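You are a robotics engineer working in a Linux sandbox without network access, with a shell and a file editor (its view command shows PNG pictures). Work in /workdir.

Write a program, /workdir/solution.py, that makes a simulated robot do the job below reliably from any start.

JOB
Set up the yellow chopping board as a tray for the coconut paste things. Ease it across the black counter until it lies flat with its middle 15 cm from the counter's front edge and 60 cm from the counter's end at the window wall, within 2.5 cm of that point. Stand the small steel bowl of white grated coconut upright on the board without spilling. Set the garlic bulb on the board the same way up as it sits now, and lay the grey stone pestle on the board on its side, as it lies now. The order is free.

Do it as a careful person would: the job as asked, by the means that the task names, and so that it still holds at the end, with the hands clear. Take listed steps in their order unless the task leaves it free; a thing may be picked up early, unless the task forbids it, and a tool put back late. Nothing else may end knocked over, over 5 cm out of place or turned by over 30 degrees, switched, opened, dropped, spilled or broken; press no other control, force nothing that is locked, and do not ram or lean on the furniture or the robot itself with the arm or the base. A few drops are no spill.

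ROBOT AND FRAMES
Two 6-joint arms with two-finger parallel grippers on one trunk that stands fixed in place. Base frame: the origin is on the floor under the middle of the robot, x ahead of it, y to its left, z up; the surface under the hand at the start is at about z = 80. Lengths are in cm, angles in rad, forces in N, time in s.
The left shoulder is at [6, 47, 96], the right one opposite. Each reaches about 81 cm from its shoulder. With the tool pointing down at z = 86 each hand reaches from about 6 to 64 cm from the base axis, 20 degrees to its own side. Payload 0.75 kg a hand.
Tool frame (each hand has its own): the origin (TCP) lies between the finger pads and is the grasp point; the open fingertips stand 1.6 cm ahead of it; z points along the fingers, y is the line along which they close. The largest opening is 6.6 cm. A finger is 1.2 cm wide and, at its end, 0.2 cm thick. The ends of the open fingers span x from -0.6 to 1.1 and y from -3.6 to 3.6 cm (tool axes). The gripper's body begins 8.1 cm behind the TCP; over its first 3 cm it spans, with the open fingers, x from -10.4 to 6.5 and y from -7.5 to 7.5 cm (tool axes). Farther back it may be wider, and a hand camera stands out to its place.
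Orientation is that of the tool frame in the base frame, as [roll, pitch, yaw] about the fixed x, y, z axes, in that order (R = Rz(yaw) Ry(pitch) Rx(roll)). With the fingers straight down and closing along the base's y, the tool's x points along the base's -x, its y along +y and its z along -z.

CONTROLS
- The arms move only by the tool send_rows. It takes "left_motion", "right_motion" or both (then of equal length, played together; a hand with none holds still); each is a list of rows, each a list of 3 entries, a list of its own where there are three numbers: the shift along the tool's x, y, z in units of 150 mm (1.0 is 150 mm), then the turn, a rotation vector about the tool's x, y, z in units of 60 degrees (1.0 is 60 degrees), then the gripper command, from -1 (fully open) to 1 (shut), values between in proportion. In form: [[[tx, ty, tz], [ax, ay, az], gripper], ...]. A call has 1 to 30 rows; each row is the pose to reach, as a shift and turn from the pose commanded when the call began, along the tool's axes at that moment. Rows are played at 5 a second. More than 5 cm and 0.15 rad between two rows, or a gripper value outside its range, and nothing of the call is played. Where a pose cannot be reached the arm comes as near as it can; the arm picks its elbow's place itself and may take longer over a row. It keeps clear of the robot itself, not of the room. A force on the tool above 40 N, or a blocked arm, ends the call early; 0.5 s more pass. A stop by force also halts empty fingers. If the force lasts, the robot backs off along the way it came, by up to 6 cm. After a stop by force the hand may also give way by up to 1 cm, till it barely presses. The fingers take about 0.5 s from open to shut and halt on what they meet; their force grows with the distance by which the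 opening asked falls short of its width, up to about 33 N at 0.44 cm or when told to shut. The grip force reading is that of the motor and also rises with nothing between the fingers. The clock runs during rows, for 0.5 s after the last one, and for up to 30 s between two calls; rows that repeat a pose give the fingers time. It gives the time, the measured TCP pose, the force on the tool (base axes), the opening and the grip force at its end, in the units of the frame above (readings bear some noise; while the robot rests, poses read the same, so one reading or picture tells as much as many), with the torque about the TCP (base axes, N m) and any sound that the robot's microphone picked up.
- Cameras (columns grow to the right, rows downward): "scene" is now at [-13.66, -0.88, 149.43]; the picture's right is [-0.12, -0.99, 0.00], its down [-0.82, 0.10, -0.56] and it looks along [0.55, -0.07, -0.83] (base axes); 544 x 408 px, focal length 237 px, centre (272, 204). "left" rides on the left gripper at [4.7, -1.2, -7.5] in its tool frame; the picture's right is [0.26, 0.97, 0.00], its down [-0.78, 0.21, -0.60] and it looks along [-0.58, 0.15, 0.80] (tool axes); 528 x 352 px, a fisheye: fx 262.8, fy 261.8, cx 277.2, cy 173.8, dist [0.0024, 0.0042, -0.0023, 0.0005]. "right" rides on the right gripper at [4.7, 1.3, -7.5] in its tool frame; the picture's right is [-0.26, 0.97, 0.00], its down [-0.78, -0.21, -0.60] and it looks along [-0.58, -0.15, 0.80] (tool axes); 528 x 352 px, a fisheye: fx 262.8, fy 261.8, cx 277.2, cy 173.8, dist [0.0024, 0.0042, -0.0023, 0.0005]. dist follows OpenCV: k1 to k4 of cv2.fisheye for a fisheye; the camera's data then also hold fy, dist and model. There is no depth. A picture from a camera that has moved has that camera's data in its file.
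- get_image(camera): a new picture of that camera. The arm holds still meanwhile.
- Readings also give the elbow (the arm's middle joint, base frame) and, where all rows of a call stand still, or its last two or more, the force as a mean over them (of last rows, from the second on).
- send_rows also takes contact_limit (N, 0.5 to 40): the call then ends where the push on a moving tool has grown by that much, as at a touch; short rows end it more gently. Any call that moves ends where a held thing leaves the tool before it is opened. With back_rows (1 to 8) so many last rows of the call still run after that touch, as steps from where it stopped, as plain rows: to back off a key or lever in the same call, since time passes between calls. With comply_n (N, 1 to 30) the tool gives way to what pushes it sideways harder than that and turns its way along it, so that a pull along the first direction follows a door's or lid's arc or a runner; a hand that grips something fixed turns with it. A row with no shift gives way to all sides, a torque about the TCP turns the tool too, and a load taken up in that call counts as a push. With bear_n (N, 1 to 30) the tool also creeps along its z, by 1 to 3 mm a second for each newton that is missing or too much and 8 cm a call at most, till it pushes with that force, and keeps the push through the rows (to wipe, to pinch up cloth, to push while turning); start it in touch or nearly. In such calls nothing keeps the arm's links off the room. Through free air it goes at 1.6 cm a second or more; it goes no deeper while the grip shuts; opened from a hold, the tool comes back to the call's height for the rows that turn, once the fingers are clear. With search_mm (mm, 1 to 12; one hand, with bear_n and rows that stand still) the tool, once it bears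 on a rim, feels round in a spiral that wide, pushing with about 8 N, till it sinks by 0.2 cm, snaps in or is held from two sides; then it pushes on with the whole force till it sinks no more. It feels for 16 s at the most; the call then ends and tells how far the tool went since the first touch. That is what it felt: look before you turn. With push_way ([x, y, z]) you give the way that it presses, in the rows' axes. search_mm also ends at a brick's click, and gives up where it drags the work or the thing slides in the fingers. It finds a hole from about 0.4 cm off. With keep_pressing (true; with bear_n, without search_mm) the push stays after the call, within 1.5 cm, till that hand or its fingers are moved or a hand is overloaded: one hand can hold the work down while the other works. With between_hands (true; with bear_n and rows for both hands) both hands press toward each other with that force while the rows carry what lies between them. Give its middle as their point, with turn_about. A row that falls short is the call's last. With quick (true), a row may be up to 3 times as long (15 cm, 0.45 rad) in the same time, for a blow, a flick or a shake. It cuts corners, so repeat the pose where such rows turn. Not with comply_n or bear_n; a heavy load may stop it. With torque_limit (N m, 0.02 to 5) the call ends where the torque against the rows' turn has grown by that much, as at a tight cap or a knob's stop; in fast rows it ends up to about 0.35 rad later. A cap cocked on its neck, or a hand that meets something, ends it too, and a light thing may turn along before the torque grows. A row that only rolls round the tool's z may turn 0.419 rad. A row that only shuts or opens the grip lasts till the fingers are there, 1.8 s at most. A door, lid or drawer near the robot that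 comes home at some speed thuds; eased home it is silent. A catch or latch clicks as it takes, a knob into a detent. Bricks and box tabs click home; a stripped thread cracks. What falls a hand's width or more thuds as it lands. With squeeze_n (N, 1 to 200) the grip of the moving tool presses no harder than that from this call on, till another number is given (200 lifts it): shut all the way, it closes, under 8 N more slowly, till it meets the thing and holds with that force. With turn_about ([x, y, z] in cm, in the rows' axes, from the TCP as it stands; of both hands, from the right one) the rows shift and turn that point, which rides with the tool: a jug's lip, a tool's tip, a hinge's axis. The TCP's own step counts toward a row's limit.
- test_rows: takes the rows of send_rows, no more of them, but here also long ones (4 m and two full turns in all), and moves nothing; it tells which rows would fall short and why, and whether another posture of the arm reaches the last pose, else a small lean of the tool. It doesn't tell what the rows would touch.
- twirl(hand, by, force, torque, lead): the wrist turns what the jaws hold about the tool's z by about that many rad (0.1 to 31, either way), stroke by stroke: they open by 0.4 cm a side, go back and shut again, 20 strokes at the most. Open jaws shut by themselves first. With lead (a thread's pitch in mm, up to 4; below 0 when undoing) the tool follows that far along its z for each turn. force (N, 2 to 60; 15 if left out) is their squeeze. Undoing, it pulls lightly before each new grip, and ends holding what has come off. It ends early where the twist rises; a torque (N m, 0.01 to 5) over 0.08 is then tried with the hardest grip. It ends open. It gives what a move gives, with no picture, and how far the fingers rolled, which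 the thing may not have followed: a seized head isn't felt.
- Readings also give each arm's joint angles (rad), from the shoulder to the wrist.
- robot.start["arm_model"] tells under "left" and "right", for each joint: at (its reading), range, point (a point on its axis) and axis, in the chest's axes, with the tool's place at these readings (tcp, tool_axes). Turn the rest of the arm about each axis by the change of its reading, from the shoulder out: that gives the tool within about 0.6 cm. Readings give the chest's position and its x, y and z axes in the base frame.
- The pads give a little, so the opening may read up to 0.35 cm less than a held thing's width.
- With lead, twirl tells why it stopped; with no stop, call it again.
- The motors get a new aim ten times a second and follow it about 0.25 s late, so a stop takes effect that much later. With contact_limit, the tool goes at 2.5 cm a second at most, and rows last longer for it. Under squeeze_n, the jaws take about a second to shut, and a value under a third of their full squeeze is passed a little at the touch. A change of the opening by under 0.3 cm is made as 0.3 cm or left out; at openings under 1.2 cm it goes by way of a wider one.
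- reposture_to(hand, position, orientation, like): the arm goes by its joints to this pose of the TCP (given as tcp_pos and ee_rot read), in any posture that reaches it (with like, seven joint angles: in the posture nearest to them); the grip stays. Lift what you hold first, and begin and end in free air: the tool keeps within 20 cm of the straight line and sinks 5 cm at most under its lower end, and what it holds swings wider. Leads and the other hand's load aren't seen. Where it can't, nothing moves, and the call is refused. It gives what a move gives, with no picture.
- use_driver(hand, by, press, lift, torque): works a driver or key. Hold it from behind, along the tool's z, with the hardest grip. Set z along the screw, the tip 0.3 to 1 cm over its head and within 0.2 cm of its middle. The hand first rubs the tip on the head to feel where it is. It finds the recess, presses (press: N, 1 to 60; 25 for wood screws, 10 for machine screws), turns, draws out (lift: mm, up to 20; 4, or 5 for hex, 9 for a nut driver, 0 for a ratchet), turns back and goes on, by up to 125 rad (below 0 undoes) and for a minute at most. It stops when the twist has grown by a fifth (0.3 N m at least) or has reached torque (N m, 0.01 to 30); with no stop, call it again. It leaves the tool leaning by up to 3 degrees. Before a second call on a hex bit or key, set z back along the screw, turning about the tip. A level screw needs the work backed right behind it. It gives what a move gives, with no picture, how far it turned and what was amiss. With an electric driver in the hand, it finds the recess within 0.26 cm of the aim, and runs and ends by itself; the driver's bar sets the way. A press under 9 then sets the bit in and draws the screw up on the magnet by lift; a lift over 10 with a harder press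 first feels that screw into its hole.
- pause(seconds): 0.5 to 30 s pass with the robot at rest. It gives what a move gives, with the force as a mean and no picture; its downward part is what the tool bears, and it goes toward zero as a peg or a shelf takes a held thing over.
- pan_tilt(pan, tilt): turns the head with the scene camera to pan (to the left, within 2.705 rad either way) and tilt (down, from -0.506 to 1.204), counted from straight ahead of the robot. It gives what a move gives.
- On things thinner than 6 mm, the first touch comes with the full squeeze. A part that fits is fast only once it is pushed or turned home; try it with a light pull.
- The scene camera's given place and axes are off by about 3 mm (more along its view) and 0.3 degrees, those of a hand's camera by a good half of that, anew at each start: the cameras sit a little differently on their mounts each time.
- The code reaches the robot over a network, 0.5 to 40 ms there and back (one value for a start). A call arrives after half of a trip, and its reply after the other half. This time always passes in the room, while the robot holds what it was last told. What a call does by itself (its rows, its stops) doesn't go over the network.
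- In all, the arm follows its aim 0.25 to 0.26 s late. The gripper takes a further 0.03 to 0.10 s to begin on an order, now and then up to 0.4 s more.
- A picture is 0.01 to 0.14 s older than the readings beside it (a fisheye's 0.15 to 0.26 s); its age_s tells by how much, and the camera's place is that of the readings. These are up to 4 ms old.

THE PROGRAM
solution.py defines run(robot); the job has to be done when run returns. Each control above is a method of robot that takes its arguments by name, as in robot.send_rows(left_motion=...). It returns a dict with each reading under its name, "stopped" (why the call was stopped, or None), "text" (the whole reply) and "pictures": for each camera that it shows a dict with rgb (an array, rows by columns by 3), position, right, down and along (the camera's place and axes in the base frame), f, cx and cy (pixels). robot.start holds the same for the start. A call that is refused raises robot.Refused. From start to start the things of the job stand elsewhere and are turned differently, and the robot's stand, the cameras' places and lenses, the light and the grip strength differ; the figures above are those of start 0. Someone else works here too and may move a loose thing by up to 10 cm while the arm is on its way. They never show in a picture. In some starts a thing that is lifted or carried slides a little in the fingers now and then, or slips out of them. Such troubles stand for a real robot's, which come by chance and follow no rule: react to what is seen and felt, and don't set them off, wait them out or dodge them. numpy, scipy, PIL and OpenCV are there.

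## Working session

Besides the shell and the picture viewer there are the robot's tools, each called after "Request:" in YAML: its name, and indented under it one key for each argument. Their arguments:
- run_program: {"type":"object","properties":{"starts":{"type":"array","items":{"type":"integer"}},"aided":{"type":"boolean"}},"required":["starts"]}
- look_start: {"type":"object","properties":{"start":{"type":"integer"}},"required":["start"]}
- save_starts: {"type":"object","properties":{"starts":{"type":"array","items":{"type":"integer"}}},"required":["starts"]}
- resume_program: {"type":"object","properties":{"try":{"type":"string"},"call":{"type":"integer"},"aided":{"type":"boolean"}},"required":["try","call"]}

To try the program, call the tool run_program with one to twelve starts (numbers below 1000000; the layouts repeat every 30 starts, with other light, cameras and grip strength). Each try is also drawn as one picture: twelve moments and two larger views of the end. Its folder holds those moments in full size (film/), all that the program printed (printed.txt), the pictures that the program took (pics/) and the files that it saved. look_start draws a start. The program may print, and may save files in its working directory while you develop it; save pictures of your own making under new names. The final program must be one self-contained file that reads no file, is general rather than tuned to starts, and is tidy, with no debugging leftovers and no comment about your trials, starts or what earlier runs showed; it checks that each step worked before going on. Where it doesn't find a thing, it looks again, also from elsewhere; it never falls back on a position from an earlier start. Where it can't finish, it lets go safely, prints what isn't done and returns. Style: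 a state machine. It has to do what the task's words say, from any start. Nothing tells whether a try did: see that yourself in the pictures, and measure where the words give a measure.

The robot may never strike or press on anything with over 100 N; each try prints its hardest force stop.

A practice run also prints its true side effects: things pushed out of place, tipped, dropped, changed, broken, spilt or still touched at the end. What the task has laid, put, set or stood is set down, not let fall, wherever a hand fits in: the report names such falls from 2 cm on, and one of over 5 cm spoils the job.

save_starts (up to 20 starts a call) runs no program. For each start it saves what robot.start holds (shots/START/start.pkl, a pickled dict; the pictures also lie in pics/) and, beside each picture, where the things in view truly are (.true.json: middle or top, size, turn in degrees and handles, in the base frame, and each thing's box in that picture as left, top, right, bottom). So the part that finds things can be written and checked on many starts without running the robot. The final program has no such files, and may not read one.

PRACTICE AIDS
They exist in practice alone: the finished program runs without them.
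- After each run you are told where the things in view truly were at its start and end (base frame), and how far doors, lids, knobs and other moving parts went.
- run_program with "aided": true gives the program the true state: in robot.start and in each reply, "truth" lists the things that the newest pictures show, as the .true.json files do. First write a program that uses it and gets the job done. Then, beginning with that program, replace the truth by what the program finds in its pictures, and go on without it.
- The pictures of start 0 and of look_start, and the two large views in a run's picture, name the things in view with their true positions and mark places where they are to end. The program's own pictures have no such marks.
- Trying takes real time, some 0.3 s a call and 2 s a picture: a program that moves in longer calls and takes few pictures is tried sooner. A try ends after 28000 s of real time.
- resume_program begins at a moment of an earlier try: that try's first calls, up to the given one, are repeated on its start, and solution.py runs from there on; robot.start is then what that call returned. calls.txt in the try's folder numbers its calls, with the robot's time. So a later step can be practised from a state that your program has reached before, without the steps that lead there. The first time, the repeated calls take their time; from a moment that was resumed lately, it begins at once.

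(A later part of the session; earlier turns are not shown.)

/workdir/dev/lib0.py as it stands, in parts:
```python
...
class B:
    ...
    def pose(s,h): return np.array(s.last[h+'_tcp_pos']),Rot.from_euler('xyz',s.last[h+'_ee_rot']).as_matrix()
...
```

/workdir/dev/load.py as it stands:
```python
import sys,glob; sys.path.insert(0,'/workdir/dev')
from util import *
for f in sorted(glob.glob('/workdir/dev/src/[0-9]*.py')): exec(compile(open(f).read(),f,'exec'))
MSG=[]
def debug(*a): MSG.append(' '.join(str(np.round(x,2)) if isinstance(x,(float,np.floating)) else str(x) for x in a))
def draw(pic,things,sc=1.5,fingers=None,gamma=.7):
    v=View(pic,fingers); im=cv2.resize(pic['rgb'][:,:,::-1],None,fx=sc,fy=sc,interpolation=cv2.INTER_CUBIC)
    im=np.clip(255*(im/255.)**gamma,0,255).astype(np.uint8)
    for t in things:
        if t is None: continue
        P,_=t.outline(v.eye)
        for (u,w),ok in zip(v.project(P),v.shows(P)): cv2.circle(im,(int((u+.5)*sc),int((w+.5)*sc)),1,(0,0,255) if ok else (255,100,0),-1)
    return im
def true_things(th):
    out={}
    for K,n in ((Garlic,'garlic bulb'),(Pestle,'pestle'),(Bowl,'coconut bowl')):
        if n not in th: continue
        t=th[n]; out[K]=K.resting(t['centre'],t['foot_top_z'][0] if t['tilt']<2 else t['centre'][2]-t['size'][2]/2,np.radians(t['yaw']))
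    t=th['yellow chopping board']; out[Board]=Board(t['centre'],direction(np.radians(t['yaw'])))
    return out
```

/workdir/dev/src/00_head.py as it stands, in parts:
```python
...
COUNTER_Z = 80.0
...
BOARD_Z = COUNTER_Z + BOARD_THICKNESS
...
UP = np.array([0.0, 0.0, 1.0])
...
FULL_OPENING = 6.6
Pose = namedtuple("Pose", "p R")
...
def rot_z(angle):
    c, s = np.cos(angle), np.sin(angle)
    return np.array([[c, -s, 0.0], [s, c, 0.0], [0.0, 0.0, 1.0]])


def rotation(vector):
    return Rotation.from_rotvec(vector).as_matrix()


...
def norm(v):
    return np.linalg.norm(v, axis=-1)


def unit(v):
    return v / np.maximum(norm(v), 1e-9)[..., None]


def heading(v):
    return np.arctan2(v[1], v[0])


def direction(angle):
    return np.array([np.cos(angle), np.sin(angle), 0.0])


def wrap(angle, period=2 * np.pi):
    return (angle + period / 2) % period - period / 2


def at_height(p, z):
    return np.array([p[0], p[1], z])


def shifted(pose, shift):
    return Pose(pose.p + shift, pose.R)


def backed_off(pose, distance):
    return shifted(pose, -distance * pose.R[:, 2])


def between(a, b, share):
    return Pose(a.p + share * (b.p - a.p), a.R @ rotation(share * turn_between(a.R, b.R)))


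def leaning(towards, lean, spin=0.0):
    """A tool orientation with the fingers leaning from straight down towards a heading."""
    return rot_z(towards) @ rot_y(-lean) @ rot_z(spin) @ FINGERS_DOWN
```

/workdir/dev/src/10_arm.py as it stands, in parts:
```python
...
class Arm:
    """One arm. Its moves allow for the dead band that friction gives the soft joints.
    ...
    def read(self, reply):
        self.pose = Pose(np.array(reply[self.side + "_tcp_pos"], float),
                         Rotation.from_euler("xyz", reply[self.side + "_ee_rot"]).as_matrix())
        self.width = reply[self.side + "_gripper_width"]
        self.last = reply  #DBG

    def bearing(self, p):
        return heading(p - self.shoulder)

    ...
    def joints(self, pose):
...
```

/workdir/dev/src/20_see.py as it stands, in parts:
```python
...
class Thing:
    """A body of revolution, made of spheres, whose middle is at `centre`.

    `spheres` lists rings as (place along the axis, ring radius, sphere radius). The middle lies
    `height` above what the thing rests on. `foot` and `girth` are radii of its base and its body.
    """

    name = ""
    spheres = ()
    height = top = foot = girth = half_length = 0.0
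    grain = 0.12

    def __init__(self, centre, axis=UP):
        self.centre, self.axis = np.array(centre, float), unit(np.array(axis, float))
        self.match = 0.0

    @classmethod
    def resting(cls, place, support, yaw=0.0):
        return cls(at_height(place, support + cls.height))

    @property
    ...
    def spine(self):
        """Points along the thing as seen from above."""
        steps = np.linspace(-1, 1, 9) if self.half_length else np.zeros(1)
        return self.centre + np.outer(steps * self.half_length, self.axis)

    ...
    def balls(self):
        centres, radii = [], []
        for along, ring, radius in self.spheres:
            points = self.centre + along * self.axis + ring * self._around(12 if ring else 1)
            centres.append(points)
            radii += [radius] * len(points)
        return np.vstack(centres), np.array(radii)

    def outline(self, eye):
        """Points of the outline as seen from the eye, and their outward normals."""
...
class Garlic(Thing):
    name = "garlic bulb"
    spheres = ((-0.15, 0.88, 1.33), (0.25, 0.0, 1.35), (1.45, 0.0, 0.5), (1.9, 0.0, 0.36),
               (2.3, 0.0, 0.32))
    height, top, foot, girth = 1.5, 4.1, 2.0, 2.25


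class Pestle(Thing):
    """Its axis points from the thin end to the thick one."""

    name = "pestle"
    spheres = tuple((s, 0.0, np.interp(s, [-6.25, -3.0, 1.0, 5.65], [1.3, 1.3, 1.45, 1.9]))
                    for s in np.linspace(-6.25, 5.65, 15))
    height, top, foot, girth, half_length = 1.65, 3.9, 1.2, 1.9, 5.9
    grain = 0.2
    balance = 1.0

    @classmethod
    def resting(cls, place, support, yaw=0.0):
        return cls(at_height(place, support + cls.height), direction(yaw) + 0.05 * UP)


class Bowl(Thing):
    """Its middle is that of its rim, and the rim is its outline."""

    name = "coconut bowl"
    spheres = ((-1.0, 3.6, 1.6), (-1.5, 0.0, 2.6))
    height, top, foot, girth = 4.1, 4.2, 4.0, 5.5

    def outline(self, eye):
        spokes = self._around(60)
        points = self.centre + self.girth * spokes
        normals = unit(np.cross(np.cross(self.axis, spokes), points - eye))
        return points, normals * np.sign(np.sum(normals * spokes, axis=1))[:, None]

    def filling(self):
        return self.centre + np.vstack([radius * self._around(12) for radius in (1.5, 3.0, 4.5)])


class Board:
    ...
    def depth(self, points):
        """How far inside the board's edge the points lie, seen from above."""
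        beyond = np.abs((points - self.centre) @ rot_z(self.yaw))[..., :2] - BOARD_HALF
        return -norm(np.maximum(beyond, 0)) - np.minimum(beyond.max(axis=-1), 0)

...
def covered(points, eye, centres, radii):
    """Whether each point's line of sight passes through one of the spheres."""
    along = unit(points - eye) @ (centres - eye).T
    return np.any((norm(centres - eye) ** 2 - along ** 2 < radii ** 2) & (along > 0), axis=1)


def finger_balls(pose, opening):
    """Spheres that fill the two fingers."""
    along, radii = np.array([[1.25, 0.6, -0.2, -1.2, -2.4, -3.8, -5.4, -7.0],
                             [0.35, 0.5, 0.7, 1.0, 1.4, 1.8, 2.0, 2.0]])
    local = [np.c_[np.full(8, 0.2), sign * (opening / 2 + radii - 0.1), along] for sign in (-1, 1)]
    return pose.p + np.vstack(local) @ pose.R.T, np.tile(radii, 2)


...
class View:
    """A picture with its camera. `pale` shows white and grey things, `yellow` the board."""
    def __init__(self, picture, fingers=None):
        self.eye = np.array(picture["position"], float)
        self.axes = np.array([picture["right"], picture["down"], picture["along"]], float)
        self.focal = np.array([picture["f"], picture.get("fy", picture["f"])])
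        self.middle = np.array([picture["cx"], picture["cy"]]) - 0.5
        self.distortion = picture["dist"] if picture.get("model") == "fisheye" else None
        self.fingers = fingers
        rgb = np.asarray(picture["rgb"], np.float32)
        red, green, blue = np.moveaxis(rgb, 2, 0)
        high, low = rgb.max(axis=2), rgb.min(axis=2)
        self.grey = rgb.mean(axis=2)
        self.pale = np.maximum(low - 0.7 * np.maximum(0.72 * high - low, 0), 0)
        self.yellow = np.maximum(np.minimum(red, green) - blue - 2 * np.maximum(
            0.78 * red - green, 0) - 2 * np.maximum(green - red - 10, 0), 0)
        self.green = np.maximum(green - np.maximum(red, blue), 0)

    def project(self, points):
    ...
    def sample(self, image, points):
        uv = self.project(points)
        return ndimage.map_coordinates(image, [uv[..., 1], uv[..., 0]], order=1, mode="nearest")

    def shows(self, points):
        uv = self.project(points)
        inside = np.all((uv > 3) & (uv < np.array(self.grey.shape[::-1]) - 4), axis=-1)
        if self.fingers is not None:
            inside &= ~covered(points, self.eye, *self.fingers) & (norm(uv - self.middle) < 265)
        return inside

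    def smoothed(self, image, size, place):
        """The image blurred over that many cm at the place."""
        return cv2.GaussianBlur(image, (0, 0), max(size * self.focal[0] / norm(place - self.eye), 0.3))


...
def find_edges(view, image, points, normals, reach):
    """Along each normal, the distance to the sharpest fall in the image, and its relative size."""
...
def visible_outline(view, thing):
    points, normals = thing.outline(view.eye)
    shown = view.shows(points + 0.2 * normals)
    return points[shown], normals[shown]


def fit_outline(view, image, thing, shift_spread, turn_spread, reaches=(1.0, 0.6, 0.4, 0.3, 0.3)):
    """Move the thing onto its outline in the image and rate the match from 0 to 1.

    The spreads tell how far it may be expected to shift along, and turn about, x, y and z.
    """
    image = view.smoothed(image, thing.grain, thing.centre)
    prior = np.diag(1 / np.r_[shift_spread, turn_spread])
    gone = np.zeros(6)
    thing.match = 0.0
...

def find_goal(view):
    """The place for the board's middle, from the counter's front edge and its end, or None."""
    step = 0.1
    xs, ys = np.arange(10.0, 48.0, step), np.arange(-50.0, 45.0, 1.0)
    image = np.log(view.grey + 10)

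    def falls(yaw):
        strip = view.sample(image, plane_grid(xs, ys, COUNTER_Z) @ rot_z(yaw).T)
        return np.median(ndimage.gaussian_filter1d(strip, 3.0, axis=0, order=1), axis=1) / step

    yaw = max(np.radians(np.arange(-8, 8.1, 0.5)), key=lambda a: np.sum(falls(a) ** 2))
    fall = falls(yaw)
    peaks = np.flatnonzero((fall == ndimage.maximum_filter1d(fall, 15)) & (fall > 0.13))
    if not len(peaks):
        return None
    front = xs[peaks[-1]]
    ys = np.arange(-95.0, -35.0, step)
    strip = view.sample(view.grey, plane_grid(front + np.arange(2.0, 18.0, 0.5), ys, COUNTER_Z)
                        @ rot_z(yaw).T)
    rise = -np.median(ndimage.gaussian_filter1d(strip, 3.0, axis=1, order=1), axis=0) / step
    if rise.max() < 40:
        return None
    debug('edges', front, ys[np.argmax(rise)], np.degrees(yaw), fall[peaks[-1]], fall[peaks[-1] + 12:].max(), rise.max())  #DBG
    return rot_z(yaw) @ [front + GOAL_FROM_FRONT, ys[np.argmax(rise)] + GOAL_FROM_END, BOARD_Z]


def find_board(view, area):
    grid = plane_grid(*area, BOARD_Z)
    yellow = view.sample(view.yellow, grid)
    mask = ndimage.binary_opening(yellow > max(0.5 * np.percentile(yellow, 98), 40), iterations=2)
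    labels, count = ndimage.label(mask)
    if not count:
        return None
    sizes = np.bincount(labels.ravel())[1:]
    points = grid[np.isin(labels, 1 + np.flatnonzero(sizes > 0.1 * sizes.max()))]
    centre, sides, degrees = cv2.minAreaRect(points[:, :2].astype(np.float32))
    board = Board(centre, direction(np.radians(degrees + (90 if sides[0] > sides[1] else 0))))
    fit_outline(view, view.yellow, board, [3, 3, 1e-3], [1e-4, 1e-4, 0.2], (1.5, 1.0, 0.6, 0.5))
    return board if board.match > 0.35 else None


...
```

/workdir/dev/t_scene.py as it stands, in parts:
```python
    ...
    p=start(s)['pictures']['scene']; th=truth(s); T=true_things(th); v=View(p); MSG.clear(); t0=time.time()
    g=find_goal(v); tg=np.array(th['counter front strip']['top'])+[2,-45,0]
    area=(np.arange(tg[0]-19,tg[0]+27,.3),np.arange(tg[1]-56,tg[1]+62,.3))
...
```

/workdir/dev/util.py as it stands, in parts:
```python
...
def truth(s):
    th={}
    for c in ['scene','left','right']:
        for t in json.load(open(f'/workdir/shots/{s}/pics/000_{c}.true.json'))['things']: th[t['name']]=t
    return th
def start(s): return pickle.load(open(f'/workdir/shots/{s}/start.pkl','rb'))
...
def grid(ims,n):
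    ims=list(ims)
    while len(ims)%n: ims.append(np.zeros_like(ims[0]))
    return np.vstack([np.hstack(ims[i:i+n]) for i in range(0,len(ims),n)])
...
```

```bash
cd /workdir/dev; python - <<'E'
import re
s=open('src/20_see.py').read()
old=s[s.index('def fit_outline('):s.index('def find_goal(')]
new='''def best_shift(view, image, thing, radius):
    """The shift across the line of sight that lays the thing's outline best on the image's edges."""
    points, normals = thing.outline(view.eye)
    ray = unit(thing.centre - view.eye)
    side = unit(np.cross(ray, UP + 1e-3))
    steps = np.arange(-radius, radius + 0.01, 0.3)
    shifts = np.array([a * side + b * np.cross(ray, side) for a in steps for b in steps])
    moved = points + shifts[:, None]
    inner, outer = (view.sample(image, moved + step * normals) for step in (-0.45, 0.45))
    shown = view.shows(moved)
    contrast = np.clip((inner - outer) / (inner + outer + 20) / 0.3, -1, 1)
    score = np.sum(contrast * shown, axis=1) / (shown.sum(axis=1) + 0.2 * len(points))
    return shifts[np.argmax(score - 0.1 * (norm(shifts) / radius) ** 2)]


def fit_outline(view, image, thing, shift_spread, turn_spread, search=0.0,
                reaches=(1.0, 0.6, 0.4, 0.3, 0.3)):
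    """Move the thing onto its outline in the image and rate the match from 0 to 1.

    The spreads tell how far it may be expected to shift along, and turn about, x, y and z.
    """
    image = view.smoothed(image, thing.grain, thing.centre)
    prior = np.diag(1 / np.r_[shift_spread, turn_spread])
    gone = np.zeros(6)
    if search:
        gone[:3] = best_shift(view, view.smoothed(image, 0.2, thing.centre), thing, search)
        thing.centre = thing.centre + gone[:3]
    thing.match = 0.0
    for reach in reaches:
        points, normals = visible_outline(view, thing)
        if len(points) < 10:
            return thing
        offsets, contrast = find_edges(view, image, points, normals, reach)
        rows = np.c_[normals, np.cross(points - thing.centre, normals)]
        trust = np.clip(contrast / 0.12, 0, 1) * np.sqrt(40 / len(points)) / 0.15
        change = np.zeros(6)
        for scale in (reach, 0.4 * reach, 0.15, 0.12):
            weights = trust / np.sqrt(1 + ((offsets - rows @ change) / scale) ** 2)
            change = np.linalg.lstsq(np.vstack([rows * weights[:, None], prior]),
                                     np.r_[offsets * weights, -prior @ gone], rcond=None)[0]
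        gone += change
        thing.centre, thing.axis = thing.centre + change[:3], rotation(change[3:]) @ thing.axis
    points, normals = visible_outline(view, thing)
    filling = thing.filling()
    filling = filling[view.shows(filling)]
    if len(points) >= 10 and len(filling):
        offsets, contrast = find_edges(view, image, points, normals, 0.7)
        outside = np.median(view.sample(image, points + 0.8 * normals))
        inside = view.sample(image, filling)
        on_edge = np.clip(contrast / 0.12, 0, 1) * np.exp(-(offsets / 0.4) ** 4)
        thing.match = np.mean(on_edge) * np.mean(np.clip((inside / (outside + 5) - 1) / 0.4, 0, 1))
        thing.brightness = np.median(inside)
    return thing


'''
s=s.replace(old,new)
s=s.replace("[1e-4, 1e-4, 0.2], (1.5, 1.0, 0.6, 0.5))","[1e-4, 1e-4, 0.2],\n                reaches=(1.5, 1.0, 0.6, 0.5))")
s=s.replace("radii ** 2) & (along > 0), axis=1)","radii ** 2) & (along > 0), axis=-1)")
open('src/20_see.py','w').write(s)
E
cat > t_hand.py <<'E'
exec(open('/workdir/dev/load.py').read())
import pickle,copy
L=pickle.load(open('/workdir/runs/007_start6/log.pkl','rb'))
ims=[]
for i,e in enumerate(L):
    if e['camera']=='scene': continue
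    K=Bowl if 'bowl' in e['tag'] else Pestle
    T=true_things(e['truth'])[K]; pose=Pose(*e['pose']); f=finger_balls(pose,e['width']); v=View(e['pic'],f)
    t=copy.copy(T); t.centre=t.centre+[1,-1,0]
    fit_outline(v,v.pale,t,[2,2,.5],[.1,.1,.2],search=3)
    print(i,e['tag'],t.centre-T.centre,'tilt %.0f'%np.degrees(np.arccos(t.axis[2])),'m %.2f'%t.match)
    if i in (1,2,3,4,7,10,19,20,22,23,25,12): ims.append(draw(e['pic'],[t],.9,f))
cv2.imwrite('a.png',grid(ims,3))
E
python t_hand.py; python -c "
from util import *
m=start(0)['arm_model']['left']; print(m['range'])"
```

```text
1 bowl far [-0.49 -0.    0.64] tilt 3 m 0.98
2 bowl at [-0.2  -0.99  0.28] tilt 3 m 0.86
3 bowl grip 4 [ 0.17 -1.08  0.24] tilt 3 m 0.95
4 bowl up [ 0.27 -0.79  0.01] tilt 2 m 0.93
5 bowl down [ 0.2  -1.09  0.21] tilt 3 m 0.94
6 bowl free [ 0.2  -1.24 -0.47] tilt 7 m 0.68
7 bowl far [-0.49 -0.37  0.65] tilt 5 m 0.99
8 bowl at [-0.05 -1.27  0.24] tilt 3 m 0.90
9 bowl grip 12 [ 0.2  -1.23  0.35] tilt 4 m 0.99
10 bowl up [ 0.12 -1.07  0.37] tilt 4 m 0.95
11 bowl down [ 1.46 -0.65  0.1 ] tilt 1 m 0.87
12 bowl free [ 0.38 -1.37  0.46] tilt 4 m 0.92
13 bowl far [-0.41 -0.72  0.61] tilt 5 m 0.98
14 bowl at [ 0.06 -1.67  0.22] tilt 4 m 1.00
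15 bowl grip 20 [ 2.56 -1.04  0.21] tilt 5 m 0.84
16 bowl up [ 2.19 -0.58  0.3 ] tilt 4 m 0.79
17 bowl down [ 2.58 -0.95  0.23] tilt 5 m 0.81
18 bowl free [ 0.54 -1.69  0.49] tilt 4 m 1.00
19 pestle far [-0.26 -1.33 -0.05] tilt 86 m 0.88
20 pestle at [-0.26 -1.26 -0.35] tilt 90 m 0.94
21 pestle grip [-0.23 -1.17 -0.25] tilt 90 m 0.91
22 pestle up [-0.09 -1.16 -0.39] tilt 90 m 0.86
23 pestle over [ 1.2  -0.95  0.13] tilt 92 m 0.99
24 pestle down [ 1.34 -1.    0.06] tilt 91 m 0.99
25 pestle free [ 0.19 -0.72  0.27] tilt 89 m 1.00
[[-3.05433, 3.05433], [-1.81514, 1.22173], [0.0, 0.0], [0.03491, 3.10669], [-3.05433, 3.05433], [-1.8326, 2.19911], [-3.05433, 3.05433]]
```

View /workdir/dev/a.png

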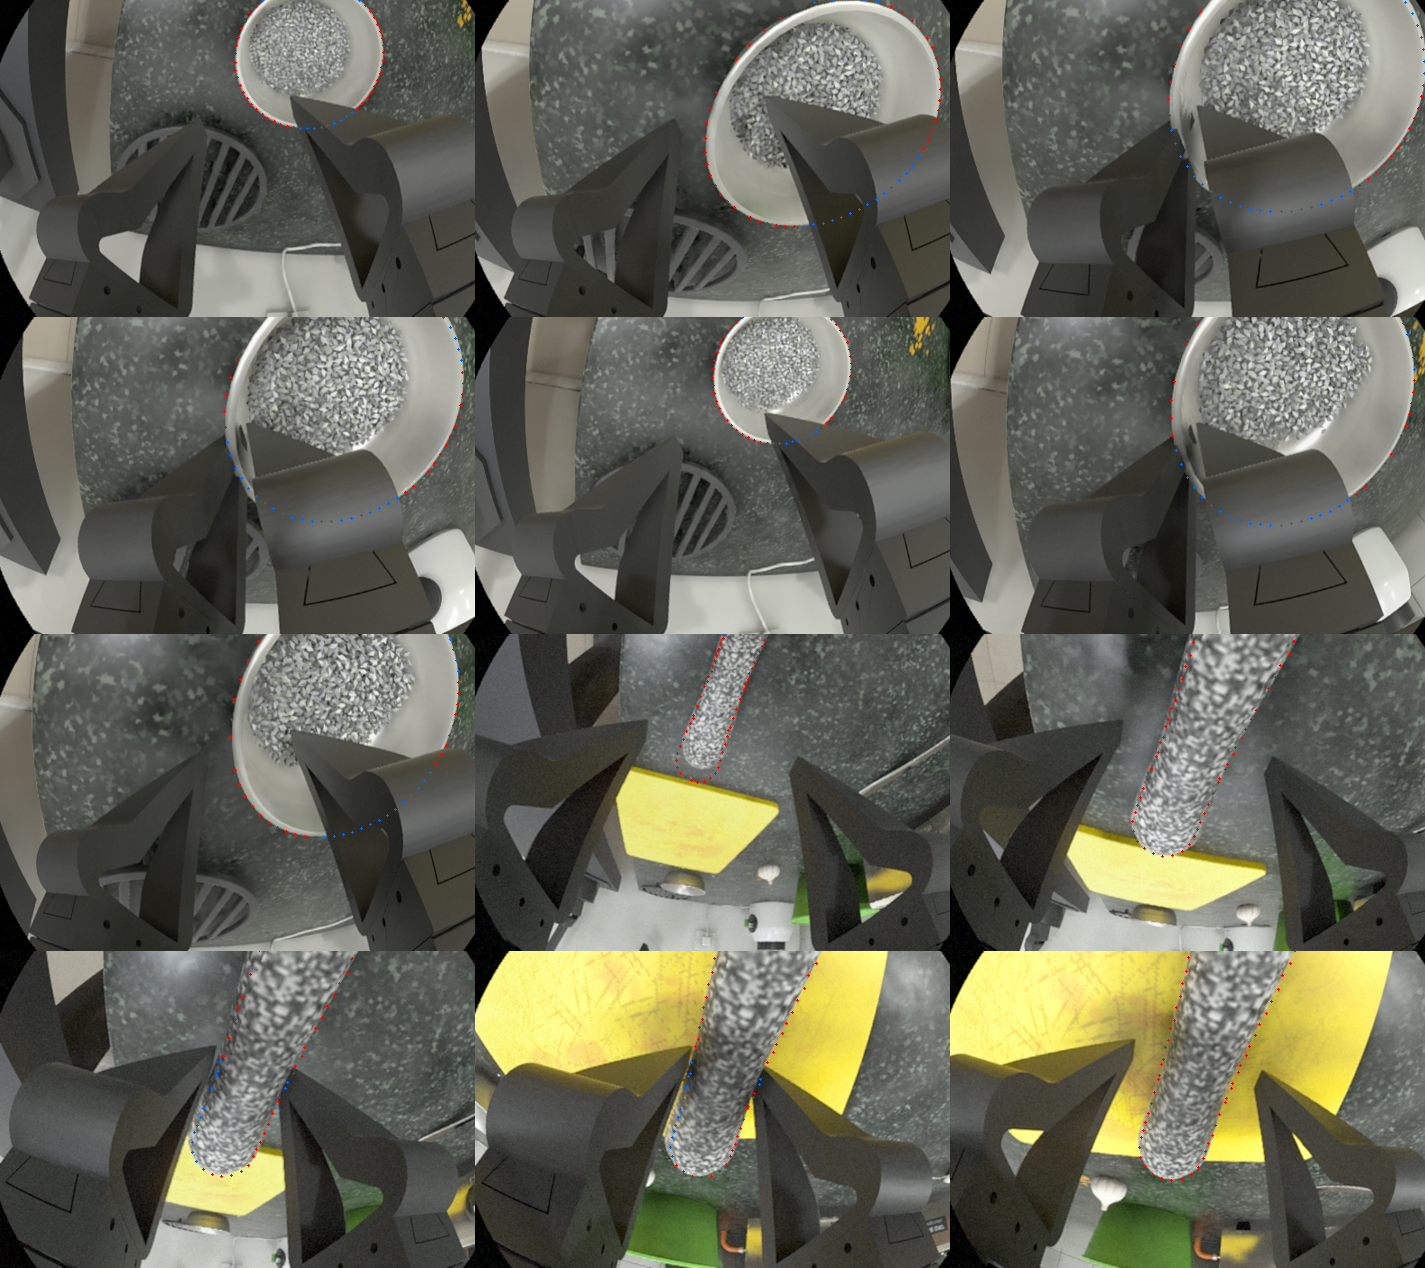

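```bash
cd /workdir/dev; python - <<'E'
s=open('src/20_see.py').read()
s=s.replace('''    `height` above what the thing rests on. `foot` and `girth` are radii of its base and its body.
    """

    name = ""
    spheres = ()
    height = top = foot = girth = half_length = 0.0
    grain = 0.12
''','''    `height` above what the thing rests on. `foot` and `girth` are radii of its base and its body.
    `slot` is its place on the board, and `widths` is the range that the jaws read as they hold it.
    """

    name = ""
    spheres = slot = widths = ()
    height = foot = girth = half_length = weight = opening = squeeze = 0.0
    grain = 0.12
''')
s=s.replace('''    height, top, foot, girth = 1.5, 4.1, 2.0, 2.25
''','''    height, foot, girth = 1.5, 2.0, 2.25
    slot, widths = (6.0, 1.0), (3.3, 5.0)
    weight, opening, squeeze = 0.4, FULL_OPENING, 12.0

    def grips(self, arm):
        """Ways to take the thing, as (cost, tool pose): here across the bulb's widest part."""
        for turn, lean in itertools.product((0, -0.3, 0.3, -0.6, 0.6), np.arange(0.4, 0.9, 0.07)):
            tool = leaning(arm.bearing(self.centre) + turn, lean)
            yield abs(turn) + lean, Pose(self.centre + 0.6 * UP, tool)
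''')
s=s.replace('''    height, top, foot, girth, half_length = 1.65, 3.9, 1.2, 1.9, 5.9
    grain = 0.2
    balance = 1.0
''','''    height, foot, girth, half_length = 1.65, 1.6, 1.9, 5.9
    slot, widths = (-1.0, 9.5), (2.0, 4.2)
    weight, opening, squeeze = 3.0, 6.0, 200.0
    grain = 0.2
''')
s=s.replace('''direction(yaw) + 0.05 * UP)
''','''direction(yaw) + 0.05 * UP)

    def grips(self, arm):
        """Across the pestle, where it balances."""
        for flip, lean in itertools.product((0, np.pi), (0.0, 0.15, 0.3, 0.45)):
            tool = leaning(heading(self.axis) + flip, lean)
            yield abs(lean - 0.15), Pose(self.centre + 1.0 * self.axis + 0.45 * UP, tool)
''')
s=s.replace('''    spheres = ((-1.0, 3.6, 1.6), (-1.5, 0.0, 2.6))
    height, top, foot, girth = 4.1, 4.2, 4.0, 5.5
''','''    spheres = ((-1.2, 4.0, 1.5), (-2.0, 0.0, 2.1))
    height, foot, girth = 4.1, 4.6, 5.5
    slot, widths = (-2.0, -8.0), (0.08, 1.6)
    weight, opening, squeeze = 1.0, 3.6, 20.0

    def grips(self, arm):
        """By the wall, with one finger inside the rim."""
        for turn, spin in itertools.product((0, -0.4, 0.4, -0.8, 0.8), (-np.pi / 2, np.pi / 2)):
            towards = arm.bearing(self.centre) + turn
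            tool = leaning(towards, 0.14, spin)
            place = self.centre - 5.3 * direction(towards) + 0.5 * tool[:, 2]
            yield abs(turn) + 0.2 * (spin * arm.shoulder[1] < 0), Pose(place, tool)
''')
s=s.replace("0.2 * (spin * arm.shoulder[1] < 0)","0.3 * (spin > 0)")
s=s.replace("        self.green = np.maximum(green - np.maximum(red, blue), 0)\n","")
open('src/20_see.py','w').write(s)
E
cat > src/30_plan.py <<'E'


# ---------------------------------------------------------------- planning

CARRY_Z = BOARD_Z + 1.2
CARRY_OVER_Z = BOARD_Z + 5.4
CLUTTER_Z = COUNTER_Z + 2.4
STAND_OFF = 7.0
BODY = np.array([[x, y, -9.6] for x in np.linspace(-9.0, 5.0, 6) for y in np.linspace(-6, 6, 5)])

Transfer = namedtuple("Transfer", "cost arm grip place slot carry_z")


def gap(a, b):
    """The least distance between two sets of spheres."""
    return np.min(norm(a[0][:, None] - b[0]) - a[1][:, None] - b[1])


def hand_balls(pose, opening):
    centres, radii = finger_balls(pose, opening)
    return np.vstack([centres, pose.p + BODY @ pose.R.T]), np.r_[radii, np.full(len(BODY), 1.6)]


def shortfall(value, wanted):
    return max(wanted - value, 0.0) ** 2


def strain(arm, pose):
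    """The cost of a pose: it grows towards full stretch, a straight wrist and the joints' ends."""
    stretch = arm.stretch(pose)
    roll, pitch, spin = np.abs(arm.joints(pose)[3:])
    if not 17 < stretch < 59.6 or pitch > 1.8 or spin > 2.8:
        return np.inf
    return (0.12 * shortfall(53, stretch) + 30 * shortfall(pitch, 0.35)
            + 2 * shortfall(1.7, spin) + 3 * shortfall(0.8, roll))


def crowding(pose, opening, obstacles):
    """The cost of coming near the obstacles, and of bringing the hand's body near the counter."""
    hand = hand_balls(pose, opening)
    room = min([gap(hand, balls) for balls in obstacles], default=np.inf)
    under = np.min((hand[0][:, 2] - hand[1])[-len(BODY):]) - CLUTTER_Z
    if room < 0 or under < -0.6:
        return np.inf
    return 2 * shortfall(room, 1.5) + 2 * shortfall(under, 1.0)


def carried(thing, grip, pose):
    """Where a thing that was taken at the grip pose is when the tool has that pose."""
    turn = pose.R @ grip.R.T
    return type(thing)(pose.p + turn @ (thing.centre - grip.p), turn @ thing.axis)


def above_board(grip, opening, board):
    """The grip, raised as far as the fingertips need where they are over the board."""
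    centres, radii = finger_balls(grip, opening)
    lowest = np.min((centres[:, 2] - radii)[board.depth(centres) > -radii], initial=np.inf)
    return shifted(grip, max(BOARD_Z + 0.1 - lowest, 0.0) * UP)


def free_slots(thing, board, others):
    """Ways for the thing to rest on the board, as (cost, thing), the best first."""
    yaws = np.radians([0, -12, 12, -25, 25, -50, 50, 90]) if thing.half_length else [0.0]
    obstacles, slots = [other.balls() for other in others], []
    for x, y, yaw in itertools.product(np.arange(-8, 8.1), np.arange(-12, 12.1), yaws):
        laid = thing.resting(board.place([x, y]), BOARD_Z, board.yaw + yaw)
        margin = board.depth(laid.spine()).min() - thing.foot
        if margin > 0.7:
            cost = 0.25 * norm(np.subtract([x, y], thing.slot)) + abs(yaw)
            slots.append((cost + shortfall(margin, 2.2), laid))
    roomy = []
    for cost, laid in sorted(slots, key=lambda slot: slot[0])[:400]:
        room = min([gap(laid.balls(), balls) for balls in obstacles], default=np.inf)
        if room > 0.7:
            roomy.append((cost + shortfall(room, 2.5), laid))
    return sorted(roomy, key=lambda slot: slot[0])[:14]


def carry_path(grip, place, thing, carry_z):
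    """Tool poses from over the grip to over the place; the turn is done before the way ends."""
    rise = (carry_z - BOARD_Z) * UP
    start = Pose(at_height(grip.p, place.p[2]) + rise, grip.R)
    end = shifted(place, rise)
    return [Pose(between(start, end, share).p, between(start, end, min(share / 0.75, 1)).R)
            for share in np.linspace(0, 1, 9)]


def plan_placing(arm, thing, grip, slots, others):
    """The best way to set down a thing that is held at the grip pose, or None."""
    obstacles, options = [other.balls() for other in others], []
    for slot_cost, laid in slots:
        if thing.half_length:
            turns = wrap(heading(laid.axis) - heading(thing.axis) + np.array([0, np.pi]))
        else:
            turns = arm.bearing(laid.centre) - arm.bearing(thing.centre) + np.arange(-2, 3) * 0.3
        for turn in turns:
            place = Pose(laid.centre + rot_z(turn) @ (grip.p - thing.centre), rot_z(turn) @ grip.R)
            cost = slot_cost + 0.4 * abs(turn) + strain(arm, place)
            if cost < np.inf:
                options.append((cost + crowding(place, thing.opening, obstacles), place, laid))
    plans = []
    for cost, place, laid in sorted(options, key=lambda option: option[0])[:4]:
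        for extra, carry_z in ((0.0, CARRY_Z), (4.0, CARRY_OVER_Z)):
            path = carry_path(grip, place, thing, carry_z)
            moving = [balls for pose in path for balls in (
                carried(thing, grip, pose).balls(), hand_balls(pose, thing.widths[1]))]
            if all(gap(a, b) > 0.4 for a in moving for b in obstacles) or extra:
                total = cost + extra + max(strain(arm, pose) for pose in path) / 2
                plans.append(Transfer(total, arm, grip, place, laid, carry_z))
                break
    return min((plan for plan in plans if plan.cost < np.inf), key=lambda plan: plan.cost,
               default=None)


def plan_transfer(arms, thing, board, others):
    """The best way to take the thing and set it on the board, or None."""
    obstacles, options = [other.balls() for other in others], []
    for arm in arms:
        for cost, grip in thing.grips(arm):
            grip = above_board(grip, thing.opening, board)
            cost += strain(arm, grip) + strain(arm, backed_off(grip, STAND_OFF)) / 2
            options.append((cost + crowding(grip, thing.opening, obstacles), arm, grip))
    slots, best = free_slots(thing, board, others), None
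    for cost, arm, grip in sorted(options, key=lambda option: option[0]):
        if cost >= (best.cost if best else np.inf):
            break
        plan = plan_placing(arm, thing, grip, slots, others)
        if plan and (best is None or cost + plan.cost < best.cost):
            best = plan._replace(cost=cost + plan.cost)
    return best


def plan_slide(arms, board, goal, things):
    """The arm and the pose in which shut fingertips touch the board near its middle, or None."""
    obstacles, options = [thing.balls() for thing in things], []
    spots = itertools.product(np.arange(-6, 6.1, 1.5), repeat=2)
    for arm, spot, lean in itertools.product(arms, spots, (0.25, 0.44)):
        point = board.place(spot)
        tool = leaning(arm.bearing((board.centre + goal) / 2), lean)
        touch = Pose(point - tool @ [1.0, 0.0, 1.6], tool)
        cost = 0.6 * norm(np.array(spot)) + crowding(touch, 0.0, obstacles)
        cost += strain(arm, touch) + strain(arm, shifted(touch, goal - board.centre))
        options.append((cost, arm, touch))
    cost, arm, touch = min(options, key=lambda option: option[0])
    return (arm, touch) if cost < np.inf else None


def in_the_way(thing, board, goal):
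    """Whether the board would push the thing, or come too near it to take it, as it slides."""
    room = 3.0 if isinstance(thing, Garlic) else 1.2
    return any(Board(between_point, board.axis).depth(thing.spine()).max() > -thing.foot - room
               for between_point in np.linspace(board.centre, goal, 12))


def on_board(thing, board):
    return board.depth(thing.spine()).min() > thing.foot
E
cat > t_plan.py <<'E'
exec(open('/workdir/dev/load.py').read())
import time
class Rb: pass
for s in range(20):
    r=Rb(); r.start=start(s); arms=[Arm(r,x) for x in ('left','right')]
    th=truth(s); T=true_things(th); goal=at_height(np.array(th['counter front strip']['top'])+[2,-45,0],BOARD_Z); b=T.pop(Board)
    line=f'{s:2d} '; t0=time.time()
    order=[K for K in (Garlic,Bowl,Pestle) if in_the_way(T[K],b,goal)]; order=order+[Board]+[K for K in (Garlic,Bowl,Pestle) if K not in order]
    for K in order:
        if K is Board:
            p=plan_slide(arms,b,goal,T.values()); line+=f'| slide {p[0].side[0]} {(p[1].p-b.centre)[:2].round(0)} '
            for t in T.values():
                if on_board(t,b): t.centre=t.centre+goal-b.centre
            b=Board(goal,b.axis); continue
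        p=plan_transfer(arms,T[K],b,[t for k,t in T.items() if k is not K])
        if p is None: line+=f'| {K.name[:4]} NONE'; continue
        a=p.arm; f=lambda x:'%.0f,%s'%(a.stretch(x),np.degrees(a.joints(x)[3:]).round().astype(int).tolist())
        line+=f'| {K.name[:4]} {a.side[0]} c{p.cost:.1f} L{np.degrees(np.arccos(-p.grip.R[2,2])):.0f} {f(p.grip)}>{f(p.place)} {(p.slot.centre-b.centre)[:2].round().astype(int)}{" HIGH" if p.carry_z>CARRY_Z else ""} '.replace(', ',',')
        T[K]=carried(T[K],p.grip,p.place)
    print(line,'%.1fs'%(time.time()-t0))
E
python t_plan.py
```

```text
 0 | garl l c0.6 L27 53,[0,39,0]>49,[16,34,-32] [6 1] | slide r [0. 0.] | coco r c0.1 L8 38,[0,41,90]>40,[0,44,90] [-2 -8] | pest l c0.8 L9 28,[-12,34,62]>53,[8,63,-57] [-1 10]  1.7s
 1 | slide l [-1.  1.] | garl l c2.9 L47 56,[0,20,0]>54,[41,25,-53] [6 1] | coco r c0.2 L8 51,[0,58,90]>43,[0,48,90] [-2 -8] | pest l c0.6 L17 34,[-7,25,15]>53,[13,55,-45] [-1 10]  1.7s
 2 | garl r c0.5 L23 53,[0,43,0]>49,[-12,39,28] [6 1] | slide r [0. 0.] | coco r c0.2 L8 38,[0,41,90]>40,[0,45,90] [-2 -8] | pest l c0.8 L26 39,[35,31,-72]>54,[24,51,-58] [-1 10]  1.7s
 3 | garl r c0.8 L39 52,[0,22,0]>53,[0,25,0] [6 1] | slide r [0. 0.] | coco r c0.1 L8 30,[0,35,90]>43,[0,48,90] [-2 -8] | pest l c0.7 L17 40,[23,47,-93]>53,[16,57,-61] [-1 10]  1.8s
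 4 | garl l c0.9 L35 54,[0,31,0]>42,[40,19,-57] [6 1] | slide l [-1.  1.] | coco r c0.2 L8 48,[0,53,90]>43,[0,48,90] [-2 -8] | pest l c0.7 L17 40,[23,49,-99]>53,[16,57,-61] [-1 10]  1.8s
 5 | garl r c0.5 L23 51,[0,39,0]>42,[-16,30,33] [6 1] | slide r [0. 0.] | coco r c0.2 L8 46,[0,50,90]>40,[0,44,90] [-2 -8] | pest l c0.5 L9 30,[-1,31,4]>52,[8,62,-59] [-1  9]  1.6s
 6 | garl r c0.5 L27 53,[0,39,0]>50,[-15,37,31] [6 1] | slide r [0. 0.] | coco r c0.1 L8 31,[0,36,90]>40,[0,44,90] [-2 -8] | pest l c0.8 L9 33,[-12,39,66]>53,[8,63,-57] [-1 10]  1.6s
 7 | garl l c0.5 L27 53,[0,37,0]>46,[18,31,-34] [6 1] | slide r [0. 0.] | coco r c0.2 L8 34,[0,38,90]>40,[0,44,90] [-2 -8] | pest l c0.6 L9 31,[13,41,-98]>52,[8,62,-59] [-1  9]  1.7s
 8 | garl l c0.4 L23 53,[0,43,0]>47,[13,36,-29] [6 1] | slide r [0. 0.] | coco r c0.1 L8 25,[0,32,90]>40,[0,44,90] [-2 -8] | pest l c0.5 L9 34,[12,41,-77]>53,[8,63,-57] [-1 10]  1.6s
 9 | garl l c0.7 L35 49,[0,21,0]>53,[0,30,0] [6 1] | slide r [0. 0.] | coco r c0.2 L8 27,[0,33,90]>36,[0,41,90] [-2 -8] | pest l c0.6 L17 37,[5,28,-11]>53,[15,57,-55] [-1 10]  1.8s
10 | slide r [0. 0.] | garl l c4.4 L47 57,[0,24,0]>54,[41,24,-53] [6 1] | coco r c0.1 L8 28,[0,34,90]>43,[0,48,90] [-2 -8] | pest l c0.6 L17 34,[-6,25,13]>53,[13,55,-45] [-1 10]  1.7s
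11 | garl r c0.8 L39 53,[0,24,0]>50,[-34,25,48] [6 1] | slide r [0. 0.] | coco r c0.1 L8 30,[0,35,90]>40,[0,44,90] [-2 -8] | pest l c0.7 L9 40,[-10,45,65]>53,[8,63,-57] [-1 10]  1.6s
12 | slide l [ 0. -0.] | garl r c0.5 L23 53,[0,44,0]>48,[0,35,0] [6 1] | coco r c0.1 L8 24,[0,32,90]>36,[0,41,90] [-2 -8] | pest l c0.3 L9 32,[12,38,-70]>51,[8,60,-63] [-1  9]  1.6s
13 | slide r [0. 0.] | garl l c1.5 L43 54,[0,21,0]>54,[0,21,0] [5 2] | coco r c0.2 L8 43,[0,47,90]>36,[0,41,90] [-2 -8] | pest l c0.8 L17 27,[-23,23,51]>53,[15,57,-55] [-1 10]  1.8s
14 | garl l c0.8 L39 54,[0,25,0]>47,[41,21,-56] [6 1] | slide r [0. 0.] | coco r c0.2 L8 42,[0,46,90]>40,[0,44,90] [-2 -8] | pest l c0.6 L9 40,[11,50,-97]>52,[8,62,-59] [-1  9]  1.8s
15 | garl l c0.4 L23 53,[0,42,0]>46,[0,32,0] [6 1] | slide r [0. 0.] | coco r c0.1 L8 27,[0,33,90]>40,[0,44,90] [-2 -8] | pest l c0.3 L9 37,[10,41,-59]>52,[8,62,-59] [-1  9]  1.7s
16 | slide r [0. 0.] | garl l c1.5 L43 52,[-38,24,52]>54,[0,21,0] [5 2] | coco r c0.1 L8 24,[0,32,90]>36,[0,41,90] [-2 -8] | pest l c1.0 L17 28,[-7,20,15]>54,[15,59,-53] [-1 10]  2.0s
17 | garl r c1.5 L43 47,[55,18,-70]>54,[0,22,0] [6 1] | slide l [ 0. -0.] | coco r c0.2 L8 38,[0,41,90]>40,[0,44,90] [-2 -8] | pest l c0.4 L9 24,[-1,28,6]>52,[8,62,-59] [-1  9]  2.4s
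18 | garl r c0.7 L39 53,[0,24,0]>53,[-28,29,42] [6 1] | slide r [0. 0.] | coco r c0.2 L8 48,[0,53,90]>43,[0,48,90] [-2 -8] | pest l c0.8 L17 39,[-22,38,68]>53,[16,57,-61] [-1 10]  1.7s
19 | slide r [0. 0.] | garl l c0.7 L39 53,[0,23,0]>53,[28,29,-41] [6 1] | coco r c0.2 L8 39,[0,43,90]>40,[0,44,90] [-2 -8] | pest l c0.2 L9 34,[12,39,-68]>53,[8,63,-57] [-1 10]  1.6s
```

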